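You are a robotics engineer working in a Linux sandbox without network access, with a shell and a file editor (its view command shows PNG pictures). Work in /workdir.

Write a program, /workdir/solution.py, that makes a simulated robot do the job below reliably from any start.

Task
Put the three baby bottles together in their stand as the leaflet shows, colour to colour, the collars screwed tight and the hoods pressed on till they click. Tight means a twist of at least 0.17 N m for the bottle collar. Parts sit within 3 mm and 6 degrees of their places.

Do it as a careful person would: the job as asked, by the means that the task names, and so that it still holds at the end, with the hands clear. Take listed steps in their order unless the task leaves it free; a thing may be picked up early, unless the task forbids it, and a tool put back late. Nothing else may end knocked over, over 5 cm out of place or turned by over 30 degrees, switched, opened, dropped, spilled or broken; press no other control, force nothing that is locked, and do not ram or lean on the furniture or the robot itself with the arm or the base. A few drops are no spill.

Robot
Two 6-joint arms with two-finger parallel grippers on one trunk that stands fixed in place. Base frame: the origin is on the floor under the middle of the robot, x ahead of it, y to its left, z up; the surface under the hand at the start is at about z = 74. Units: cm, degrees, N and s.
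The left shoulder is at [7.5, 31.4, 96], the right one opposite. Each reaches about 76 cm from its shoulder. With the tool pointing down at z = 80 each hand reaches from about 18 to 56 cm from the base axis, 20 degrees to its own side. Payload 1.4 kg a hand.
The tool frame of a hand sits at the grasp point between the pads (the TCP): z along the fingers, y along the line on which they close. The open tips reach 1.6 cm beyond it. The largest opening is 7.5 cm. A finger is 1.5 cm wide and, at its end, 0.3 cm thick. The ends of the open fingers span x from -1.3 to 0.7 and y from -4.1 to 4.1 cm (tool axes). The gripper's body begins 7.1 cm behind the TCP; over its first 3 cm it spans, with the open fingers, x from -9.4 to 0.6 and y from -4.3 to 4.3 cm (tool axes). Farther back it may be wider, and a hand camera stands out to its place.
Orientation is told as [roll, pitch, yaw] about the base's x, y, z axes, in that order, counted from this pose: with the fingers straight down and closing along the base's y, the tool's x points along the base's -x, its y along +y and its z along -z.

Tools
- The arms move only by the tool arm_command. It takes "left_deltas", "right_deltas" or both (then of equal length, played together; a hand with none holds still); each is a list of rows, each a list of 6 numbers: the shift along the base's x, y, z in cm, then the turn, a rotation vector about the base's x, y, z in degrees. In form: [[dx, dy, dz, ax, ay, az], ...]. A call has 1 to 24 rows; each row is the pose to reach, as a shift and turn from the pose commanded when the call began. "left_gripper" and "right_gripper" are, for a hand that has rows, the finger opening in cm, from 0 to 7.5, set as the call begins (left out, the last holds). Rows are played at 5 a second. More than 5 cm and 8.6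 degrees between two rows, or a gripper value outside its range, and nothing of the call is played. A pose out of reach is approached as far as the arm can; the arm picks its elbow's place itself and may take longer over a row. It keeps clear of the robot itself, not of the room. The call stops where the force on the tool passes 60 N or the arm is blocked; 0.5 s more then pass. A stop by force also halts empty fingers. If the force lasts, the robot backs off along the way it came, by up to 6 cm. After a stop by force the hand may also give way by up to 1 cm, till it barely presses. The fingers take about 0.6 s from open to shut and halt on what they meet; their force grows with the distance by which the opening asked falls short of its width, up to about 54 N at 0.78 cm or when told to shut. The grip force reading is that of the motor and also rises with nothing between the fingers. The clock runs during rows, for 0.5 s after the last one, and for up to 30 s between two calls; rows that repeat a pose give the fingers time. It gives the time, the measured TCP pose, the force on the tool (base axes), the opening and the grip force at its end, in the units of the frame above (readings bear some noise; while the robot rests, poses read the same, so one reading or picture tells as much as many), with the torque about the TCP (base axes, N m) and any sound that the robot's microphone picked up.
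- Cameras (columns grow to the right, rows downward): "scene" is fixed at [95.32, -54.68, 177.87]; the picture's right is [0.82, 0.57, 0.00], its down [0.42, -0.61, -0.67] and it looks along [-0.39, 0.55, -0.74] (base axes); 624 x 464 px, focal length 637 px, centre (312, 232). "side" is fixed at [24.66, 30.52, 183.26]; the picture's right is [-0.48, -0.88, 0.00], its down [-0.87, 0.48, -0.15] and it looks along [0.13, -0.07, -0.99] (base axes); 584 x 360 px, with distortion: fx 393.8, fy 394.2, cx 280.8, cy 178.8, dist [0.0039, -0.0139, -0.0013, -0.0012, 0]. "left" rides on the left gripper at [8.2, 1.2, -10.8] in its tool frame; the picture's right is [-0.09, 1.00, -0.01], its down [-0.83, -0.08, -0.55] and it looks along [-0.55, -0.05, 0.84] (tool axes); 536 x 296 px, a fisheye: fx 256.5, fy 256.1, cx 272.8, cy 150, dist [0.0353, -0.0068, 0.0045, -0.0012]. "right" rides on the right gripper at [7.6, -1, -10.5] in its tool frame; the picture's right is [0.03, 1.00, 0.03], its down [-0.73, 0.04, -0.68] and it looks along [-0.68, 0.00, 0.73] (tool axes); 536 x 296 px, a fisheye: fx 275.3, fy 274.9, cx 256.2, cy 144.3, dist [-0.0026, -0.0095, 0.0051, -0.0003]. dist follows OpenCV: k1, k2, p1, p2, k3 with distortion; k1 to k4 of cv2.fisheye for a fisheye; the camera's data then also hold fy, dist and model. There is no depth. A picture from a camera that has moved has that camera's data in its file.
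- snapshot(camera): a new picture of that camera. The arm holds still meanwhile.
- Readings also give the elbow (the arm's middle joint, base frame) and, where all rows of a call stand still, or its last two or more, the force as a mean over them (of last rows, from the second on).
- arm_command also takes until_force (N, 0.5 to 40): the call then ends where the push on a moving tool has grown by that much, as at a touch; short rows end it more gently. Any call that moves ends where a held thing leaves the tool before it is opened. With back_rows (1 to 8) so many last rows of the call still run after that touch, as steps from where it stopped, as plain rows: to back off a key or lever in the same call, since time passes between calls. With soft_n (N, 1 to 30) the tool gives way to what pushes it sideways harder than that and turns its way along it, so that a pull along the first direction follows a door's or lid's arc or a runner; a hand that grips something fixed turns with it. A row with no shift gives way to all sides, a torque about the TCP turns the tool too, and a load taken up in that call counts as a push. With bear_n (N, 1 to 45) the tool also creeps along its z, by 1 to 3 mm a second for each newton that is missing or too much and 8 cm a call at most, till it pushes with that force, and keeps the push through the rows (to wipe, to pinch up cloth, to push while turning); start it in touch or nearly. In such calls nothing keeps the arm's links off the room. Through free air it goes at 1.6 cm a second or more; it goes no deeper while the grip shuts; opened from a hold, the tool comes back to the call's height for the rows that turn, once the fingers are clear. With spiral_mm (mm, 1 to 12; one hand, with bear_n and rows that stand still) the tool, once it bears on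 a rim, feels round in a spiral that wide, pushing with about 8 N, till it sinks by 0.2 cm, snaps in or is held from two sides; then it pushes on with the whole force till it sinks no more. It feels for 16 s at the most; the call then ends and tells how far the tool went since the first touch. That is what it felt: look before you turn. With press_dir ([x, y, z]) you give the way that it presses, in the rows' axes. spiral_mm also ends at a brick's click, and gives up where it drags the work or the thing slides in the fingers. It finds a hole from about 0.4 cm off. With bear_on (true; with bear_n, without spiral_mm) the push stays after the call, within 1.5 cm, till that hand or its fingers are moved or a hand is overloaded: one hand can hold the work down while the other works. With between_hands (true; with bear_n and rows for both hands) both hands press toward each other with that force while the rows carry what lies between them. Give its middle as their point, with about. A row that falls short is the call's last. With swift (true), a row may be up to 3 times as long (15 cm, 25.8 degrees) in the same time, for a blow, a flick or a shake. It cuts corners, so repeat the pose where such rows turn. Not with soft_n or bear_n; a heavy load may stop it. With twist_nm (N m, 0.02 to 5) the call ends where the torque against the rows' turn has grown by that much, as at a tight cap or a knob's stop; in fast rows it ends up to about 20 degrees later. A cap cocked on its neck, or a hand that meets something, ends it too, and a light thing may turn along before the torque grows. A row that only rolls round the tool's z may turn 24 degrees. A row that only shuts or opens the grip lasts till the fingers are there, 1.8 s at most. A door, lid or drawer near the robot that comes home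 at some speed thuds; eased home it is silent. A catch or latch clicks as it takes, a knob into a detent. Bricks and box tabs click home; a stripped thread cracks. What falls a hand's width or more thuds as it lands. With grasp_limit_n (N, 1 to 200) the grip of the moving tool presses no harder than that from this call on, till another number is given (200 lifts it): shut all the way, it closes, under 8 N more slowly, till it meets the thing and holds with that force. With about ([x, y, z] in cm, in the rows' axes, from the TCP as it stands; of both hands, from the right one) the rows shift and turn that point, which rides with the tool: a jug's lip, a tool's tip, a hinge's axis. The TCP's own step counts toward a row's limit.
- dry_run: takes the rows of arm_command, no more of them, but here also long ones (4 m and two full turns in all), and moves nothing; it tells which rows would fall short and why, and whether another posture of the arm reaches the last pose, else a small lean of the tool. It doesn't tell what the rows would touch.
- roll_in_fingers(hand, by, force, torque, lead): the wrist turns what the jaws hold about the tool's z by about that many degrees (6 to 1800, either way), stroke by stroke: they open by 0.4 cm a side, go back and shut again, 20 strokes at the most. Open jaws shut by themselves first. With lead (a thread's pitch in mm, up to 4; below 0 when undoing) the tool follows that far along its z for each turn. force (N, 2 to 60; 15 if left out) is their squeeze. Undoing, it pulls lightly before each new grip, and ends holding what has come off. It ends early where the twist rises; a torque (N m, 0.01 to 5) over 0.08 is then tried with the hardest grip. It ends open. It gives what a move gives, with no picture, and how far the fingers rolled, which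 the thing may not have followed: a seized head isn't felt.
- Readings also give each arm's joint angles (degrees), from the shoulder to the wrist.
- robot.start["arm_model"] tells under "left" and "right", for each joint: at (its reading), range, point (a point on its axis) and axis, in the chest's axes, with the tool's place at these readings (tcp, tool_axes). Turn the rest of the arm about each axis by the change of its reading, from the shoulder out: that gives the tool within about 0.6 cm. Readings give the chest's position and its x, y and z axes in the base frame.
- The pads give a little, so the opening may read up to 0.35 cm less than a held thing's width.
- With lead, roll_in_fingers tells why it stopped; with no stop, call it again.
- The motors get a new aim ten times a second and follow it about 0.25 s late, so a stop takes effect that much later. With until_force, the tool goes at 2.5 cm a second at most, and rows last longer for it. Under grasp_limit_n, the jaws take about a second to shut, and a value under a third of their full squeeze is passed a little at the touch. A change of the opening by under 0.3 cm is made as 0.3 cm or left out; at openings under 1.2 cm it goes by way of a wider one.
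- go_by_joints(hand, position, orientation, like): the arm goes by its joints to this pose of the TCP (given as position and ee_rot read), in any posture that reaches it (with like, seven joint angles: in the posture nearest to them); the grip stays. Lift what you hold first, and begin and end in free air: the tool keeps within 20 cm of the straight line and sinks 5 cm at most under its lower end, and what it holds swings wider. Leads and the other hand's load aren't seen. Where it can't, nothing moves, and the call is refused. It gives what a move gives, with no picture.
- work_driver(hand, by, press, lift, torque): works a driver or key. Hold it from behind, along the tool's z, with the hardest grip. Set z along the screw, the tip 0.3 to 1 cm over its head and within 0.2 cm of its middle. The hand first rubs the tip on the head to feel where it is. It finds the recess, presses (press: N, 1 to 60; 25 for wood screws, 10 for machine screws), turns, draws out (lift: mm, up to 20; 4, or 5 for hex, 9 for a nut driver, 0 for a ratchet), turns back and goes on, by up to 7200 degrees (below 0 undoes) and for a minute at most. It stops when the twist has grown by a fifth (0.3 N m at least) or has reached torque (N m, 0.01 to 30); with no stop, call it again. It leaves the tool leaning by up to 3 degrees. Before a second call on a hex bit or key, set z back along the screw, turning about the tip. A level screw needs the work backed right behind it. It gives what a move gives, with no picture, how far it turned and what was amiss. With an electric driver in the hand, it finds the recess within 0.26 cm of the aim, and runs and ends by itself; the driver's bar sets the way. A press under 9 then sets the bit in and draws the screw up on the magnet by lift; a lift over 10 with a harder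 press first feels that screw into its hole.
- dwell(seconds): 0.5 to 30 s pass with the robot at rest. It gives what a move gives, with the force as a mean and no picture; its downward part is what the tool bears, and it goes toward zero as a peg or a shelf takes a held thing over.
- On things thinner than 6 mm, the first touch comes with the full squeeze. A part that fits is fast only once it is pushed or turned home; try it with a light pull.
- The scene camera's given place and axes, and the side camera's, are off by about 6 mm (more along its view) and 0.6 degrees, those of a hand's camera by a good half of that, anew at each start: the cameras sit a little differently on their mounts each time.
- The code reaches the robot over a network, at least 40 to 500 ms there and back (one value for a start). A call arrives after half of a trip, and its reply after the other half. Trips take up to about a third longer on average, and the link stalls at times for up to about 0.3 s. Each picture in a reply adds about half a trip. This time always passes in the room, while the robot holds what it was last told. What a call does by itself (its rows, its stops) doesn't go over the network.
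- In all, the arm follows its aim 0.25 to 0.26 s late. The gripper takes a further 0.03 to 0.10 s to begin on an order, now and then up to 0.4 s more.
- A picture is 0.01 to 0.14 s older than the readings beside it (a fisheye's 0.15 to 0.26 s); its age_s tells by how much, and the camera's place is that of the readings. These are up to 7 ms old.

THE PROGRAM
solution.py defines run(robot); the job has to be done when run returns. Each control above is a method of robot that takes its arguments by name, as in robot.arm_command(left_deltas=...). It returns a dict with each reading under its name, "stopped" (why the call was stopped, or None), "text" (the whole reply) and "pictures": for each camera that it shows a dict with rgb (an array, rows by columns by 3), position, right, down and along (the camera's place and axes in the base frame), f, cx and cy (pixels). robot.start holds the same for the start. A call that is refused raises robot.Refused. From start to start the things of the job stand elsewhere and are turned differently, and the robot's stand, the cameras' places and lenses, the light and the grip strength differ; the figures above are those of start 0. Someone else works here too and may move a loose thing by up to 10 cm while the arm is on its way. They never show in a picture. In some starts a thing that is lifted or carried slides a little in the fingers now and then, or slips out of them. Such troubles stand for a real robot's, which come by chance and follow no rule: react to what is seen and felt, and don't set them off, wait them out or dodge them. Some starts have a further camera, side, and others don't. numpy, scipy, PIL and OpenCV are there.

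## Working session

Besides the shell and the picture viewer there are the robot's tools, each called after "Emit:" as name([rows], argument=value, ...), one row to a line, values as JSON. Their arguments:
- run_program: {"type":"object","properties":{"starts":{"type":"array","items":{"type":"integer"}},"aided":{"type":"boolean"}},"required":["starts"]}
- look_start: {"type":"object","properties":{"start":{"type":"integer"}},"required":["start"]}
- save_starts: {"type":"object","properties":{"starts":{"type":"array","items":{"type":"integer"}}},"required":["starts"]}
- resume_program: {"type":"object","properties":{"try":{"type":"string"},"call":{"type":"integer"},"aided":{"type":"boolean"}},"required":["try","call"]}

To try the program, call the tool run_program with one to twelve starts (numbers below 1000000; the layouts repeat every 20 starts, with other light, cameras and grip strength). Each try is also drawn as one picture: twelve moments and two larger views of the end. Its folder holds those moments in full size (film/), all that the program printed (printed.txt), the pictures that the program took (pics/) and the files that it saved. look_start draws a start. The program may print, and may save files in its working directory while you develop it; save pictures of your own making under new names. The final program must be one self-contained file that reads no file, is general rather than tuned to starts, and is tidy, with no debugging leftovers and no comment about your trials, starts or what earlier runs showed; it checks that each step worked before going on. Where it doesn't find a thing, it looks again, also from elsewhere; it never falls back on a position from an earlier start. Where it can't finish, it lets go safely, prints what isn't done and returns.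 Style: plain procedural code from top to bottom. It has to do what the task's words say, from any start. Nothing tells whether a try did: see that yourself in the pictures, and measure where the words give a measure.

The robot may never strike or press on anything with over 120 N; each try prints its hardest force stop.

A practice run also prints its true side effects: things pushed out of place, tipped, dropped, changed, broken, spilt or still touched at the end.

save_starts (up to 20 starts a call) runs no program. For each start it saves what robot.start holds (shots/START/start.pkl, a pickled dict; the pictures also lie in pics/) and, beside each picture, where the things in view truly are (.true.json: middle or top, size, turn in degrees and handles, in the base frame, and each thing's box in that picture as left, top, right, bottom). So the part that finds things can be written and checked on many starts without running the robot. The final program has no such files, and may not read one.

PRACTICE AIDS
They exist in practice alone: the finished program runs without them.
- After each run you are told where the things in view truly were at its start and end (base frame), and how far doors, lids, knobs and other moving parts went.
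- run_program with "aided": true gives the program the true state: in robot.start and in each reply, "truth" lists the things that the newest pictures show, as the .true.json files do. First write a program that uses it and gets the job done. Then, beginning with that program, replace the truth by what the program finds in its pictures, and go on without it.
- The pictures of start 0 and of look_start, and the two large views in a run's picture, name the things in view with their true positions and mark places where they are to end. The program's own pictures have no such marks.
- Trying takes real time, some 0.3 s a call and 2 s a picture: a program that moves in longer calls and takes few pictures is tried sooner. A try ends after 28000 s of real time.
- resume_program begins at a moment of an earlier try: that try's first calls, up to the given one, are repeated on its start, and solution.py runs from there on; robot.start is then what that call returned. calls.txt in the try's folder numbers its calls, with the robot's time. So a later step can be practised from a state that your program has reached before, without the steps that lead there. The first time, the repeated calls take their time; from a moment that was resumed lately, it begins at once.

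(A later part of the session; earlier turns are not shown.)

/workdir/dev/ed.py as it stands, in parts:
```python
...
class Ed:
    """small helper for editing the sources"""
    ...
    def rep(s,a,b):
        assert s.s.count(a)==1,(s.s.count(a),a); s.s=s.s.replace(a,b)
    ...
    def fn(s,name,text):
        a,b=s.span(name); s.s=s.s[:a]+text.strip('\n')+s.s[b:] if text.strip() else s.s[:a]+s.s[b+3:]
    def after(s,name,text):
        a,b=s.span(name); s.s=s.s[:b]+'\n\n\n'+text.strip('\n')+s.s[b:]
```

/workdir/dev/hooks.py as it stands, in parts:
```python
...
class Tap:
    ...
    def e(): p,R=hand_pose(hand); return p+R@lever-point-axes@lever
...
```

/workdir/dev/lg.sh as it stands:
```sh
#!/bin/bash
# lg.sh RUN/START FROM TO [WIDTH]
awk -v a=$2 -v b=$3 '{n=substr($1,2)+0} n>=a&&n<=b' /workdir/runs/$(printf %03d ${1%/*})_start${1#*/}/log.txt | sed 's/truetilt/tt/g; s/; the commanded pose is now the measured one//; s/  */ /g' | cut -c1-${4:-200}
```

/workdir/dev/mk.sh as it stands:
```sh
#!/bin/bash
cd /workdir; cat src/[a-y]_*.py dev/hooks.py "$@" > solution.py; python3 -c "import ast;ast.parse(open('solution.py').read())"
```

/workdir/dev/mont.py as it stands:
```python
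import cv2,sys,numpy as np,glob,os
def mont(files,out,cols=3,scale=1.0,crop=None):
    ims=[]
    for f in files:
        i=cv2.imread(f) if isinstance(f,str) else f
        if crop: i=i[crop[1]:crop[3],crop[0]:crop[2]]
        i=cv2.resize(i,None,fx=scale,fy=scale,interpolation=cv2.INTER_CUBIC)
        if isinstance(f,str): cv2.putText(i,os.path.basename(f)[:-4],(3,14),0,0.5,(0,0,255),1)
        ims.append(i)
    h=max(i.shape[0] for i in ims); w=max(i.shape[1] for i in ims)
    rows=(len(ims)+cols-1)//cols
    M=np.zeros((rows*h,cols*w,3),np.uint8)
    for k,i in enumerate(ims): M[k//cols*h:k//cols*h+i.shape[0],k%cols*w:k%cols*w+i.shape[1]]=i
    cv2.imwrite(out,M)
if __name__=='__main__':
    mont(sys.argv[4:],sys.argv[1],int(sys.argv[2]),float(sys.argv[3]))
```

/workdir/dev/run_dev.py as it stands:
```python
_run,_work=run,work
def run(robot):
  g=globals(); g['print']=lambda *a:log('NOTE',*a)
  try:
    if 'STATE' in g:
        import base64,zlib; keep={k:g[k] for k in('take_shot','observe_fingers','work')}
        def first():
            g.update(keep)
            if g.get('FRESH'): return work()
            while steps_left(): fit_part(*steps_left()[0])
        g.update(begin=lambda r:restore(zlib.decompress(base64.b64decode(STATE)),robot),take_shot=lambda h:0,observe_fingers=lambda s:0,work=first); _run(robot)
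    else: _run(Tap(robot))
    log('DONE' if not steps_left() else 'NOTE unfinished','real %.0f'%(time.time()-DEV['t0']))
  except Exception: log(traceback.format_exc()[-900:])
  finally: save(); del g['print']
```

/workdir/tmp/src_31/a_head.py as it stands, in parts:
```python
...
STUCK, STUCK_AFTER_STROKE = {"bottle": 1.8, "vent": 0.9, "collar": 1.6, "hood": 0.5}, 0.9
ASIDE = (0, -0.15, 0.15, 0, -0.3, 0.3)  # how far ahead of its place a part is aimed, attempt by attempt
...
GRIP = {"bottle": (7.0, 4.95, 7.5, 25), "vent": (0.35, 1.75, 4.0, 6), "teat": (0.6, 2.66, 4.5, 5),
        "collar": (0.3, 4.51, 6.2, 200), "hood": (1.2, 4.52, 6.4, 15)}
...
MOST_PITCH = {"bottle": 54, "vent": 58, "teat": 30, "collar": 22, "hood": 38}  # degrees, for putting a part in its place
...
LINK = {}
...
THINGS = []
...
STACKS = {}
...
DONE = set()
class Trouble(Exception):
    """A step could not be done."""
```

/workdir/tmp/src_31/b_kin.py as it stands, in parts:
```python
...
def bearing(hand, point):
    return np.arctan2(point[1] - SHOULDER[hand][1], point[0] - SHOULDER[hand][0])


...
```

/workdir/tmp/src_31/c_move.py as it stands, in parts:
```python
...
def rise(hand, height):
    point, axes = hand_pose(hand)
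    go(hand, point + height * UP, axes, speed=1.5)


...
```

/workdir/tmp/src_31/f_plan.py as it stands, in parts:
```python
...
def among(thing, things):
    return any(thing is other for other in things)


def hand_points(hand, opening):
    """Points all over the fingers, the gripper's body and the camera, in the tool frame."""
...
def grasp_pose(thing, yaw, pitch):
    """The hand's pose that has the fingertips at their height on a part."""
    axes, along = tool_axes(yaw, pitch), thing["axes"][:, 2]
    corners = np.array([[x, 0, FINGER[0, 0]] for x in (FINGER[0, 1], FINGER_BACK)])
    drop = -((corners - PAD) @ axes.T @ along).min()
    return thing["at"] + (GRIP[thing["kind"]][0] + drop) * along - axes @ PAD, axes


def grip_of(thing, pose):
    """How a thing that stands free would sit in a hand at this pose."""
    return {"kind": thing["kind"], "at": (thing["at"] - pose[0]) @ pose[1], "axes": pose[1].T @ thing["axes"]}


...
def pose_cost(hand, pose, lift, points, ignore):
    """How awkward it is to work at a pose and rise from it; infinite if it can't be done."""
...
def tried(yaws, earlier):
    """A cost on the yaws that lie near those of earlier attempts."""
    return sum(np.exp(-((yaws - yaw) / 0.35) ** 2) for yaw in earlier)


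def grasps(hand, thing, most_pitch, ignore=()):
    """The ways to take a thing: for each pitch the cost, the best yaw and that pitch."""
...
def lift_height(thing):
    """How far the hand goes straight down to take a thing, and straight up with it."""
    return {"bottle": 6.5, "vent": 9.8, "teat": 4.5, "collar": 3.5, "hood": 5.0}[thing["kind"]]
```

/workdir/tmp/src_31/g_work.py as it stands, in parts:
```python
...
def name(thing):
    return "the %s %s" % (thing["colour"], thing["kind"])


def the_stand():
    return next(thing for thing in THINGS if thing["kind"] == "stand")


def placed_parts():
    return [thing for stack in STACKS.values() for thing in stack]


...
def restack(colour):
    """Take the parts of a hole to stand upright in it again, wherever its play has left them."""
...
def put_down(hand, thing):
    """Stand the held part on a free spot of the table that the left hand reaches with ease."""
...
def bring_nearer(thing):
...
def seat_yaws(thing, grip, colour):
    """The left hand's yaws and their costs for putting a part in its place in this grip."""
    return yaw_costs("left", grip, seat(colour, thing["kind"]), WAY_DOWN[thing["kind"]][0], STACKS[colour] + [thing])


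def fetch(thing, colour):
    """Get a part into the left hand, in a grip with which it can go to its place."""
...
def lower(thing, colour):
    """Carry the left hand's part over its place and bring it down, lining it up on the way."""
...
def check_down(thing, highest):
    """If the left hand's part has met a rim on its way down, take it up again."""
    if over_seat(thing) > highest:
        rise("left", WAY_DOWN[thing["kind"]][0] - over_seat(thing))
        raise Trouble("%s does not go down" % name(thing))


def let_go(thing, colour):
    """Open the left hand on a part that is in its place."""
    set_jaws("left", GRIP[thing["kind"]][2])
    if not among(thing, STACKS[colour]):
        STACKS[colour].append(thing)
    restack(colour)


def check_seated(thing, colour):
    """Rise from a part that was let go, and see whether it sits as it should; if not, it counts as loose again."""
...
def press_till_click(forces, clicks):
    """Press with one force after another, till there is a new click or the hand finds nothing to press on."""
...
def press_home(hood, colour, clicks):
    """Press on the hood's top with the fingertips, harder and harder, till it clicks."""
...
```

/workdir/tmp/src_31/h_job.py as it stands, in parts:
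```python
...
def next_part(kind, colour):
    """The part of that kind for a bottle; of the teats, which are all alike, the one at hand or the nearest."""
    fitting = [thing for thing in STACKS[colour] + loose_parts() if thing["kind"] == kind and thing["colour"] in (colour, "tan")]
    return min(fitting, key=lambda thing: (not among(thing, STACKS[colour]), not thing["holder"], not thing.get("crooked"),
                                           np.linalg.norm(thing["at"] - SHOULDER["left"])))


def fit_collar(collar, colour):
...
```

```bash
cd /workdir && export OMP_NUM_THREADS=1; cat dev/ed.py; cat > tmp/e1.py <<'E'
import sys; sys.path.insert(0,'dev')
from ed import Ed
with Ed('f_plan') as e:
    e.fn('grasps','''def grasps(hand, thing, most_pitch):
    """The ways to take a thing: for each pitch the cost, the best yaw and that pitch."""
    points = hand_points(hand, GRIP[thing["kind"]][2])
    yaws = bearing(hand, thing["at"]) + np.radians(np.arange(-105, 106, 15))
    stacked = [other for other in THINGS if np.linalg.norm((other["at"] - thing["at"])[:2]) < 1.5]
    found = []
    for pitch in np.radians(np.arange(-10, most_pitch + 1, 4)):
        costs = np.array([pose_cost(hand, grasp_pose(thing, yaw, pitch), lift_height(thing), points, stacked)
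                          for yaw in yaws]) + tried(yaws, thing["grasp_yaws"])
        if costs.min() < np.inf:
            found.append((costs.min() + 5 * abs(pitch - np.radians(10)) + 3 * (pitch < 0.1), yaws[costs.argmin()], pitch))
    return found
''')
with Ed('g_work') as e:
    e.after('seat_yaws','''def pitch_limit(thing, colour):
    """The most that the hand may lean with a part, in degrees: the usual limit, or more if its place is too far for that."""
    pitches = np.arange(MOST_PITCH[thing["kind"]], 59, 4)
    costs = np.array([seat_yaws(thing, grip_of(thing, grasp_pose(thing, 0, pitch)), colour)[1].min()
                      for pitch in np.radians(pitches)])
    return pitches[np.argmax(costs <= costs.min() + 1)]
''')
    e.rep('''    if thing["holder"]:
        put_down(thing["holder"], thing)
    for _ in range(3):
        choices = []
        for cost, yaw, pitch in grasps("left", thing, MOST_PITCH[kind]):''','''    if thing["holder"]:
        put_down(thing["holder"], thing)
    if thing.get("crooked") and kind in SMALL:
        bring_nearer(thing)  # on the table it comes upright
    for _ in range(3):
        choices = []
        for cost, yaw, pitch in grasps("left", thing, pitch_limit(thing, colour)):''')
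    e.rep('''thing["kind"] in ("teat", "collar", "hood") and''','''thing["kind"] in SMALL and''')
    e.rep('''    if not placed_parts() and the_stand()["match"] < 0.7 and len(thing["seat_yaws"]) < 3:
        the_stand()["shown"] = False
        raise Trouble("the stand is not where it was")
''','''    check_stand()
    thing["seat_yaws"].append(yaw)
''')
    e.rep('''% len(ASIDE)]
    thing["seat_yaws"].append(yaw)
''','''% len(ASIDE)]
''')
    e.after('fetch','''def check_stand():
    """While the stand is empty it may have been moved. If the last picture didn't show it well, have it looked for once."""
    stand = the_stand()
    stand["doubted"] = not placed_parts() and stand["match"] < 0.7 and not stand.get("doubted")
    if stand["doubted"]:
        stand["shown"] = False
        raise Trouble("the stand does not show where it was")
''')
    e.rep('''    restack(colour)
    if LINK["clicks"] == clicks:
        raise Trouble("%s did not click" % name(hood))''','''    restack(colour)
    if LINK["clicks"] == clicks:
        check_seated(hood, colour)
        raise Trouble("%s did not click" % name(hood))''')
with Ed('h_job') as e:
    e.rep('''min(grasps("left", collar, MOST_PITCH["collar"], STACKS[colour]), default''','''min(grasps("left", collar, pitch_limit(collar, colour)), default''')
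    e.fn('fit_part','''def fit_hood(hood, colour):
    """Set a hood on lightly, since it would tilt between the pads under a hard push, and then press it home."""
    clicks = LINK["clicks"]
    if not among(hood, STACKS[colour]):
        fetch(hood, colour)
        lower(hood, colour)
        press_till_click((3, 7), clicks)
        if LINK["clicks"] == clicks:
            check_down(hood, STUCK["hood"])
        let_go(hood, colour)
        if LINK["clicks"] > clicks:
            return rise("left", lift_height(hood))
        check_seated(hood, colour)
    press_home(hood, colour, clicks)


def fit_part(kind, colour):
    """Do one of the leaflet's steps for one bottle, from wherever an earlier go at it has left off."""
    thing = next_part(kind, colour)
    if kind == "collar":
        fit_collar(thing, colour)
    elif kind == "hood":
        fit_hood(thing, colour)
    else:
        fetch(thing, colour)
        lower(thing, colour)
        let_go(thing, colour)
        check_seated(thing, colour)
    DONE.add((kind, colour))
''')
E
python3 tmp/e1.py; python3 dev/ins.py 31 hoo | head -40; cat dev/ins.py
```

```text
import re
class Ed:
    """small helper for editing the sources"""
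    def __init__(s,n): s.p='/workdir/src/%s.py'%n if '/' not in n else n; s.s=open(s.p).read()
    def __enter__(s): return s
    def __exit__(s,t,*a):
        if t is None: open(s.p,'w').write(s.s)
    def rep(s,a,b):
        assert s.s.count(a)==1,(s.s.count(a),a); s.s=s.s.replace(a,b)
    def span(s,name):
        a=re.search(r'^def %s\('%name,s.s,re.M).start(); m=re.search(r'\n\n\n|\n*\Z',s.s[a:]); return a,a+m.start()
    def fn(s,name,text):
        a,b=s.span(name); s.s=s.s[:a]+text.strip('\n')+s.s[b:] if text.strip() else s.s[:a]+s.s[b+3:]
    def after(s,name,text):
        a,b=s.span(name); s.s=s.s[:b]+'\n\n\n'+text.strip('\n')+s.s[b:]
43: 0.7(1,0) 0.5(0,0) 0.5(0,1) 0.0(0,1) | 0.6(0,1) 0.2(0,0) 0.2(0,0) 0.0(0,0) | 1.1(1,1) 0.3(0,1) 0.2(0,0) 0.1(0,0) | 
47: 0.9(0,-1) 0.5(-1,0) 0.2(0,0) 0.1(0,0) | 0.6(0,1) 0.2(0,0) 0.1(-1,0) 0.1(0,0) | 0.7(-1,0) 0.2(0,0) 0.1(0,0) 0.1(0,0) | 
50: 1.0(0,0) 0.6(-1,0) 0.2(0,0) 0.0(-1,0) | 1.0(1,-1) 0.4(0,-1) 0.1(-1,0) 0.0(-1,0) | 1.2(-6,7) 1.2(-6,7) 1.1(-4,6) 0.0(-10,9) | 1.4(0,4) 0.8(-1,4) 0.7(-1,3) 0.2(-1,2) | 
51: 0.5(-1,0) 0.5(-1,0) 0.3(0,0) 0.1(-1,0) | 1.1(1,0) 0.5(-1,0) 0.2(0,0) 0.1(-1,0) | 0.9(0,-1) 0.4(0,0) 0.2(0,0) 0.1(-1,0) | 
52: 1.0(0,0) 0.4(0,0) 0.2(0,0) 0.0(-1,1) | 0.4(-1,0) 0.3(0,0) 0.1(-1,0) 0.0(0,0) | 1.0(0,-1) 0.6(-1,0) 0.2(-1,0) -0.1(0,1) | 
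53: 0.6(1,1) 0.6(1,1) 0.2(0,0) -0.1(-1,0) | 0.7(2,1) 0.7(1,0) 0.7(2,0) 0.4(4,0) | 1.1(1,-1) 0.7(0,-1) 0.3(-1,0) -0.1(0,0) | 
54: 
55: 0.9(0,0) 0.4(-1,0) 0.2(0,0) 0.1(-1,0) | 0.5(-1,0) 0.4(0,0) 0.2(0,1) 0.1(-1,0) | 1.1(-1,0) 0.5(-1,1) 0.2(0,0) 0.1(0,0) | 0.2(0,0) 0.1(0,0) 0.1(0,0) 0.1(0,0) | 
56: 0.5(1,0) 0.1(0,0) 0.1(-1,0) 0.1(-1,0) | 0.5(-1,0) 0.1(0,0) 0.1(0,0) 0.1(-1,0) | 0.5(-1,-1) 0.4(0,0) 0.2(0,0) 0.1(-1,0) | 
57: 0.6(1,-1) 0.6(1,-1) 0.3(-1,0) 0.0(-1,0) | 1.2(0,0) 0.2(0,0) 0.1(0,0) 0.0(0,0) | 0.9(1,0) 0.3(0,0) 0.2(0,0) 0.0(0,0) | 
58: 0.5(0,1) 0.3(0,1) 0.3(-1,1) 0.1(0,1) | 0.7(1,0) 0.2(0,0) 0.1(0,0) 0.0(0,0) | 0.4(-1,0) 0.1(0,1) 0.1(0,0) 0.0(0,0) | 
59: 1.2(1,-1) 0.6(0,-1) 0.3(-1,0) 0.0(0,0) | 0.9(0,0) 0.3(0,0) 0.2(0,0) 0.1(-1,1) | 0.8(1,0) 0.2(1,1) 0.2(0,0) 0.1(0,1) | 
import sys,re; sys.path.insert(0,'/workdir/dev')
from replay import *
# ins.py RUN kind: per insertion, true height over seat and sideways offset from the part below at each call of the last approach
N={'col':('bottle collar','latex teat',12.67),'tea':('latex teat','vent tube',15.07),'hoo':('bottle hood','bottle collar',15.37),'bot':('vented baby bottle',None,6.88)}[sys.argv[2]]
for d in sorted(glob.glob(W+'runs/%03d_*'%int(sys.argv[1]))):
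    L=open(d+'/log.txt').read().split('\n'); T={t[3]:t for t in tape(os.path.basename(d)) if t[2]}; z0=[t for t in T[0][2]['truth'] if t['name']=='bottle stand'][0]['foot_top_z'][0]; print(d[-2:],end=': ')
    for l in L:
        m=re.match(r'\[(\d+) \d+\] +-> .%s .* seat \[(.*?)\]'%sys.argv[2],l)
        if m and float(l.split(' w ')[1].split()[0])<5:
            n=int(m[1]); seat=np.array(m[2].split(),float); o=[]
            if any(re.match(r'\[%d \d+\] +tighten'%n,x) for x in L): continue
            for k in (n-1,n,n+1,n+4):
                g=lambda nm:min([np.array(t['centre']) for t in T[k][2]['truth'] if t['name']==nm] or [np.zeros(3)],key=lambda c:np.linalg.norm(c[:2]-seat[:2]))
                a,b=g(N[0]),g(N[1]); o.append('%.1f(%.0f,%.0f)'%(a[2]-z0-N[2],*(10*(a-b)[:2])))
            print(' '.join(o),end=' | ')
    print()
```

```bash
cd /workdir && export OMP_NUM_THREADS=1; python3 - <<'E'
import sys; sys.path.insert(0,'dev')
from ed import Ed
with Ed('a_head') as e:
    e.rep('''SOFT = ("vent", "teat", "hood")  # the jaws squash these
''','''SOFT = ("vent", "teat", "hood")  # the jaws squash these
SMALL = ("teat", "collar", "hood")  # these are too squat to topple
''')
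E
cat dev/ck.py; cat dev/replay.py; ls runs/031_start50/ck; bash dev/mk.sh dev/run_dev.py; python3 dev/fake.py 14 11 0
```

```text
# usage: ck.py RUN CALL -> tmp/state.py (the program's state after that call)
import sys,pickle,zlib,base64,os
run=os.path.abspath(sys.argv[1]); N=int(sys.argv[2]); tape=pickle.load(open(run+'/tape.pkl','rb')); ns={'__name__':'sol'}
exec(open(run+'/solution.py').read(),ns); it=iter(tape[1:])
class Stop(BaseException): pass
class R:
    start=tape[0][2]; Refused=type('Refused',(Exception,),{})
    def __getattr__(s,name):
        def f(**k):
            if ns['DEV']['n']>=N: raise Stop
            n,_,r=next(it); assert n==name,(n,name); return r
        return f
ns['log']=lambda *a:None; ns['save']=lambda:None; ns['overlay']=lambda *a,**k:None
try: ns['run'](R())
except Stop: pass
D={k:v for k,v in ns['DEV'].items() if k!='tape'}; B={k:v for k,v in ns['BELIEF'].items() if k!='shots'}
open('/workdir/tmp/state.py','w').write('STATE=%r\n'%base64.b64encode(zlib.compress(pickle.dumps((ns['ARM'],ns['THINGS'],B,D)))).decode()); print('state at',ns['DEV']['n'],ns['LINK']['now']['t'])
"""state_at(run,n): replay the run's own solution.py up to (not including) call n; load(blob) gives a namespace of the present sources with that state."""
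import sys,os,pickle,glob,cv2,numpy as np,base64,zlib
sys.path.insert(0,'/workdir/dev')
from mont import mont
W='/workdir/'
def rundir(run): return glob.glob(W+'runs/'+run)[0] if 'start' in run else glob.glob(W+'runs/%03d_start%s'%(int(run.split('/')[0]),run.split('/')[1] if '/' in run else '*'))[0]
_T={}
def tape(run):
    d=rundir(run)
    if d not in _T:
        T=pickle.load(open(d+'/tape.pkl','rb')); F=sorted(glob.glob(d+'/pics/*.png'),key=lambda f:int(os.path.basename(f).split('_')[0]))
        for name,k,r,n in T:
            for c,p in ((r or {}).get('pictures') or {}).items():
                f=next((f for f in F if f.endswith('_%s.png'%c)),None)
                if f: F.remove(f); p['file']=f
        _T[d]=T
    return _T[d]
def full(r):
    r=dict(r); r['pictures']={c:dict(p,rgb=np.ascontiguousarray(cv2.imread(p['file'])[...,::-1])) for c,p in r['pictures'].items()}; return r
class Stop(BaseException): pass
class Robot:
    class Refused(Exception): pass
    def __init__(s,T,stop,i=0): s.T=T; s.i=i; s.stop=stop; s.start={**[t[2] for t in T[:i+1] if t[2] and 't' in t[2]][-1],**full(T[i][2])}
    def __getattr__(s,name):
        def f(**k):
            if s.i+1>=len(s.T) or s.T[s.i+1][3]>=s.stop: raise Stop()
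            s.i+=1; nm,kk,r,n=s.T[s.i]
            if nm!=name: print('DIVERGED at',n,nm,name); raise Stop()
            if r is None: raise s.Refused('refused')
            return full(r)
        return f
def space(src):
    ns={'__name__':'sol'}; os.makedirs(W+'tmp/rp',exist_ok=True); os.chdir(W+'tmp/rp')
    open('log.txt','w').close()
    open(W+'tmp/rp/sol.py','w').write(src); exec(compile(src,W+'tmp/rp/sol.py','exec'),ns); ns['save']=lambda:None; return ns
def state_at(run,n):
    d=rundir(run); T=tape(run); ns=space(open(d+'/solution.py').read()); i=0
    cks=[c for c in sorted(int(os.path.basename(f)[:-4]) for f in glob.glob(d+'/ck/*.pkl')) if c<n]
    if cks: ns['STATE']=base64.b64encode(zlib.compress(open(d+'/ck/%d.pkl'%cks[-1],'rb').read())); i=max(j for j,t in enumerate(T) if t[3]==cks[-1] and t[2])
    ck=ns['checkpoint']; ns['checkpoint']=lambda:None; ns['overlay']=lambda *a,**k:None
    try: ns['run'](Robot(T,n,i))
    except Stop: pass
    ck(); return open('ck/%d.pkl'%ns['DEV']['n'],'rb').read()
def source(): return ''.join(open(f).read() for f in sorted(glob.glob(W+'src/[a-y]_*.py'))+[W+'dev/hooks.py'])
def at(run,n,stop=10**9):
    """present sources, with the state just before call n; the robot replays from there"""
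    blob=state_at(run,n); T=tape(run); ns=space(source()); i=max(j for j,t in enumerate(T) if t[3]==n-1 and t[2]); ns['restore'](blob,Robot(T,stop,i)); ns['DEV']['overlay']=False; ns['DEV']['replay']=True
    return type('NS',(),{'__getattr__':lambda s,k:ns[k],'ns':ns})()
if __name__=='__main__':
    # replay.py RUN N -> tmp/state.py for resume_program(call=N)
    open(W+'tmp/state.py','w').write('STATE=%r\n'%base64.b64encode(zlib.compress(state_at(sys.argv[1],int(sys.argv[2])+1))))
102.pkl
124.pkl
149.pkl
169.pkl
191.pkl
221.pkl
243.pkl
268.pkl
383.pkl
397.pkl
42.pkl
488.pkl
505.pkl
595.pkl
611.pkl
654.pkl
703.pkl
742.pkl
768.pkl
77.pkl
836.pkl
876.pkl
916.pkl
956.pkl
14 Lgbot:22 Lybot:14 Lpbot:10 Lgven:34 Lyven:22 Lpven:26 Lttea:26 Lttea:14 Rttea:10 Lttea:10 Lgcol:26 Lycol:18 Lpcol:18 Rghoo:34 Lghoo:30 Lyhoo:22 Lphoo:34
    [] [482 864] DONE real 15
11 Lgbot:22 Lybot:10 Lpbot:14 Lgven:42 Lyven:26 Lpven:34 Lttea:10 Lttea:10 Lttea:18 Lgcol:18 Rycol:10 Lycol:10 Lpcol:22 Lghoo:34 Lyhoo:38 Lphoo:38
    [] [463 824] DONE real 13
0 Lgbot:10 Lybot:10 Lpbot:10 Lgven:10 Lyven:14 Lpven:22 Lttea:10 Lttea:10 Lttea:30 Lgcol:10 Lycol:14 Lpcol:22 Rghoo:22 Lghoo:10 Lyhoo:38 Lphoo:10
    [] [459 836] DONE real 14
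```

```bash
cd /workdir && export OMP_NUM_THREADS=1; python3 dev/replay.py 31/50 742; bash dev/mk.sh tmp/state.py dev/run_dev.py; ls runs | tail -3; head -3 runs/031_start50/calls.txt; sed -n 742,745p runs/031_start50/calls.txt | cut -c1-100
```

```text
031_start57
031_start58
031_start59
1 0.2 s snapshot
2 0.9 s snapshot
3 4.2 s arm_command
742 1299.4 s arm_command
743 1301.6 s arm_command
744 1302.1 s snapshot
745 1303.9 s arm_command
```

Emit:
resume_program(try="031_start50", call=742, aided=true)

```text
start 50: the program ran to its end; ended at 1473 s after 112 calls; force stops 0; side effects: none; picture: runs/032_start50/film.png
truly, at the start (base frame, cm): bottle stand middle [39.7, 22.9, 76.0], turned -105.0 degrees; vented baby bottle middle [22.0, 61.9, 80.4], turned -106.0 degrees; vent tube middle [52.2, 62.5, 80.7], turned -152.0 degrees; latex teat middle [27.3, 1.0, 76.2], turned -65.0 degrees; vented baby bottle middle [24.4, 52.3, 80.4], turned -84.0 degrees; vent tube middle [48.7, 57.1, 80.7], turned -162.0 degrees; latex teat middle [28.3, -12.3, 76.2], turned -76.0 degrees; vented baby bottle middle [30.8, 42.2, 80.4], turned -46.0 degrees; vent tube middle [45.1, 51.6, 80.7], turned 166.0 degrees; latex teat middle [38.9, 4.5, 76.2], turned -104.0 degrees; bottle collar middle [43.0, -14.9, 75.3], turned -64.0 degrees; bottle hood middle [50.6, -3.6, 76.7], turned -97.0 degrees; bottle collar middle [41.2, -3.7, 75.3], turned -57.0 degrees; bottle hood middle [34.1, -17.8, 76.7], turned -110.0 degrees; bottle collar middle [28.0, 13.8, 75.3], turned -62.0 degrees; bottle hood middle [58.5, -9.6, 76.7], turned -60.0 degrees
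truly, at the end (base frame, cm): bottle stand middle [39.7, 22.9, 76.0], turned -105.0 degrees; vented baby bottle middle [41.7, 31.1, 81.2], turned 168.0 degrees; vent tube middle [41.6, 31.1, 83.7], turned 145.0 degrees; latex teat middle [41.6, 31.1, 89.4], turned -35.0 degrees; vented baby bottle middle [39.7, 23.0, 81.2], turned -165.0 degrees; vent tube middle [39.7, 23.1, 83.7], turned 130.0 degrees; latex teat middle [37.4, 14.6, 89.4], turned -68.0 degrees; vented baby bottle middle [37.4, 14.7, 81.2], turned -157.0 degrees; vent tube middle [37.4, 14.6, 83.7], turned 82.0 degrees; latex teat middle [39.7, 23.1, 89.4], turned -112.0 degrees; bottle collar middle [41.7, 31.1, 86.9], turned 171.0 degrees; bottle hood middle [41.7, 31.1, 89.6], turned -79.0 degrees; bottle collar middle [39.7, 23.0, 86.9], turned 128.0 degrees; bottle hood middle [39.7, 23.0, 89.6], turned -51.0 degrees; bottle collar middle [37.4, 14.7, 86.9], turned 151.0 degrees; bottle hood middle [37.4, 14.7, 89.6], turned -21.0 degrees
```

```bash
cd /workdir && bash dev/lg.sh 32/50 0 2000 190 | grep -v "settle\| look" ; python3 dev/ins.py 32 hoo 2>&1 | tail -1
```

```text
[742 1299] fit_part hood yellow real 1614 cpu 1
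[742 1299] pick left yhoo -0.72 0.17 
[744 1302] take_hold left yhoo -0.72 0.17 
[748 1308] SLID True 0.37->0.69 [0.5 0.11 0.93] -2.2 yhoo at [40.46 23.42 12.23] tilt 3.2 err [ 1.62 -0.49 -0.85] tt 24 inhand [0.74 0.11 3.76] 7.9
[748 1308] -> yhoo at [40.46 23.42 12.23] tilt 3.2 err [ 1.62 -0.49 -0.85] tt 24 inhand [0.74 0.11 3.76] 7.9 left tcp [40.43 23.29 16.07] F [-2.4, 0.9, 0.2] M [-0.03, 0.01, 0.01] w 4.39 g 13
[750 1310] SLID True 0.45->0.87 [-0.42 -0.12 -0.02] -9.1 yhoo at [40.69 23.09 16.93] tilt 11.7 err [ 1.48 -0.56 -0.8 ] tt 24 inhand [ 0.33 -0.02 3.74] -1.7
[750 1310] -> yhoo at [40.69 23.09 16.93] tilt 11.7 err [ 1.48 -0.56 -0.8 ] tt 24 inhand [ 0.33 -0.02 3.74] -1.7
[750 1310] put_down left yhoo 
[756 1322] -> yhoo at [39.43 1.63 0. ] tilt 0.0 err [0.73 0.23 0.02] tt 0
[756 1322] pick left yhoo -0.70 0.17 
[758 1325] take_hold left yhoo -0.70 0.17 
[763 1331] -> yhoo at [39.57 1.55 0.02] tilt 0.2 err [0.88 0.14 0.04] tt 0 inhand [0.28 0.01 2.79] 10.6 left tcp [39.39 1.69 2.82] F [-0.3, 1.6, 1.5] M [-0.05, 0.03, -0.02] w 4.34 g 11.1
[765 1334] -> yhoo at [39.39 1.74 4.35] tilt 0.8 err [0.81 0.22 0.07] tt 1 inhand [0.29 0.01 2.77] 10.4
[765 1334] lower yhoo yellow 
[775 1347] -> yhoo at [40.4 23.17 13.38] tilt 0.6 err [0.82 0.16 0.1 ] tt 0 inhand [0.32 0.02 2.75] 11.0 seat [40.57 23.1 12.95] left tcp [40.23 23.25 16.14] F [-3.1, 0.9, -0.3] M [-0.03, 0.
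[779 1354] check_seated yhoo yellow 
[781 1355] -> yhoo at [40.56 23.03 12.95] tilt 0.0 err [ 0.86 0.03 -0.13] tt 0
[781 1355] press_home yhoo yellow 1 
[790 1368] !! arm_command ['heard: snap']
[793 1375] -> yhoo at [40.56 23.03 12.95] tilt 0.0 err [0.86 0.03 0.07] tt 0 seat [40.56 23.03 12.95] left tcp [40.82 23.1 20.82] F [1.7, 0.4, 0.5] M [0.05, 0.05, 0.02] w 6.42 g 0.1 || ybot[
[793 1375] fit_part hood pink real 1731 cpu 5
[793 1375] pick right phoo 0.37 0.52 
[797 1384] take_hold right phoo 0.37 0.52 
[803 1392] -> phoo at [59.23 -9.45 -0.01] tilt 0.5 err [0.75 0.25 0.01] tt 0 inhand [1.21 0.02 2.86] 30.5 right tcp [58.88 -9.61 3.07] F [-2.1, -0.4, 0.5] M [-0.01, -0.04, 0.01] w 4.30 g 11.
[805 1394] -> phoo at [58.93 -9.53 4.18] tilt 1.4 err [0.68 0.29 0.09] tt 1 inhand [1.23 0.01 2.85] 30.9
[805 1394] put_down right phoo 
[811 1404] -> phoo at [39.11 2.12 0. ] tilt 0.0 err [0.71 0.12 0.02] tt 0
[811 1404] pick left phoo -0.70 0.17 
[814 1415] take_hold left phoo -0.70 0.17 
[818 1421] -> phoo at [39.19 2.09 -0.02] tilt 0.3 err [ 0.9 0.1 -0. ] tt 0 inhand [0.25 0.01 3.05] 10.3 left tcp [38.96 2.27 3.02] F [-0.7, -0.4, 0.8] M [-0.02, 0.05, 0.02] w 4.34 g 10.3
[820 1423] -> phoo at [38.99 2.28 4.28] tilt 1.4 err [ 0.84 0.15 -0. ] tt 1 inhand [0.25 0. 3.08] 10.8
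[820 1423] lower phoo pink 
[837 1445] -> phoo at [38.04 14.94 13.23] tilt 1.0 err [0.77 0.2 0.05] tt 0 inhand [0.29 0.02 2.96] 11.1 seat [38.21 14.85 12.95] left tcp [37.81 15. 16.19] F [-2.5, 0.7, -0.2] M [0.0, 0.01,
[841 1451] check_seated phoo pink 
[843 1453] -> phoo at [38.4 14.85 12.95] tilt 0.0 err [ 1. 0.15 -0.03] tt 0
[843 1453] press_home phoo pink 2 
[850 1462] !! arm_command ['heard: snap']
[853 1470] -> phoo at [38.4 14.85 12.95] tilt 0.0 err [1. 0.15 0.07] tt 0 seat [38.4 14.85 12.95] left tcp [38.63 14.76 21. ] F [0.3, -1.0, -0.8] M [-0.03, 0.0, -0.02] w 6.44 g 0.1 || pbot[ 
[854 1473] DONE real 1841
KeyError: 0
```

```bash
cd /workdir && cat > dev/final.sh <<'E'
#!/bin/bash
cd /workdir; python3 - <<'P'
import glob,ast
s='\n\n\n'.join(open(f).read().strip('\n') for f in sorted(glob.glob('src/[a-y]_*.py')))+'\n'
ast.parse(s); open('solution.py','w').write(s); print(len(s.split('\n')),'lines; longest',max(map(len,s.split('\n'))))
P
E
bash dev/final.sh; python3 -m pyflakes solution.py 2>&1 | head
```

```text
1933 lines; longest 129
python3.13: No module named pyflakes
```

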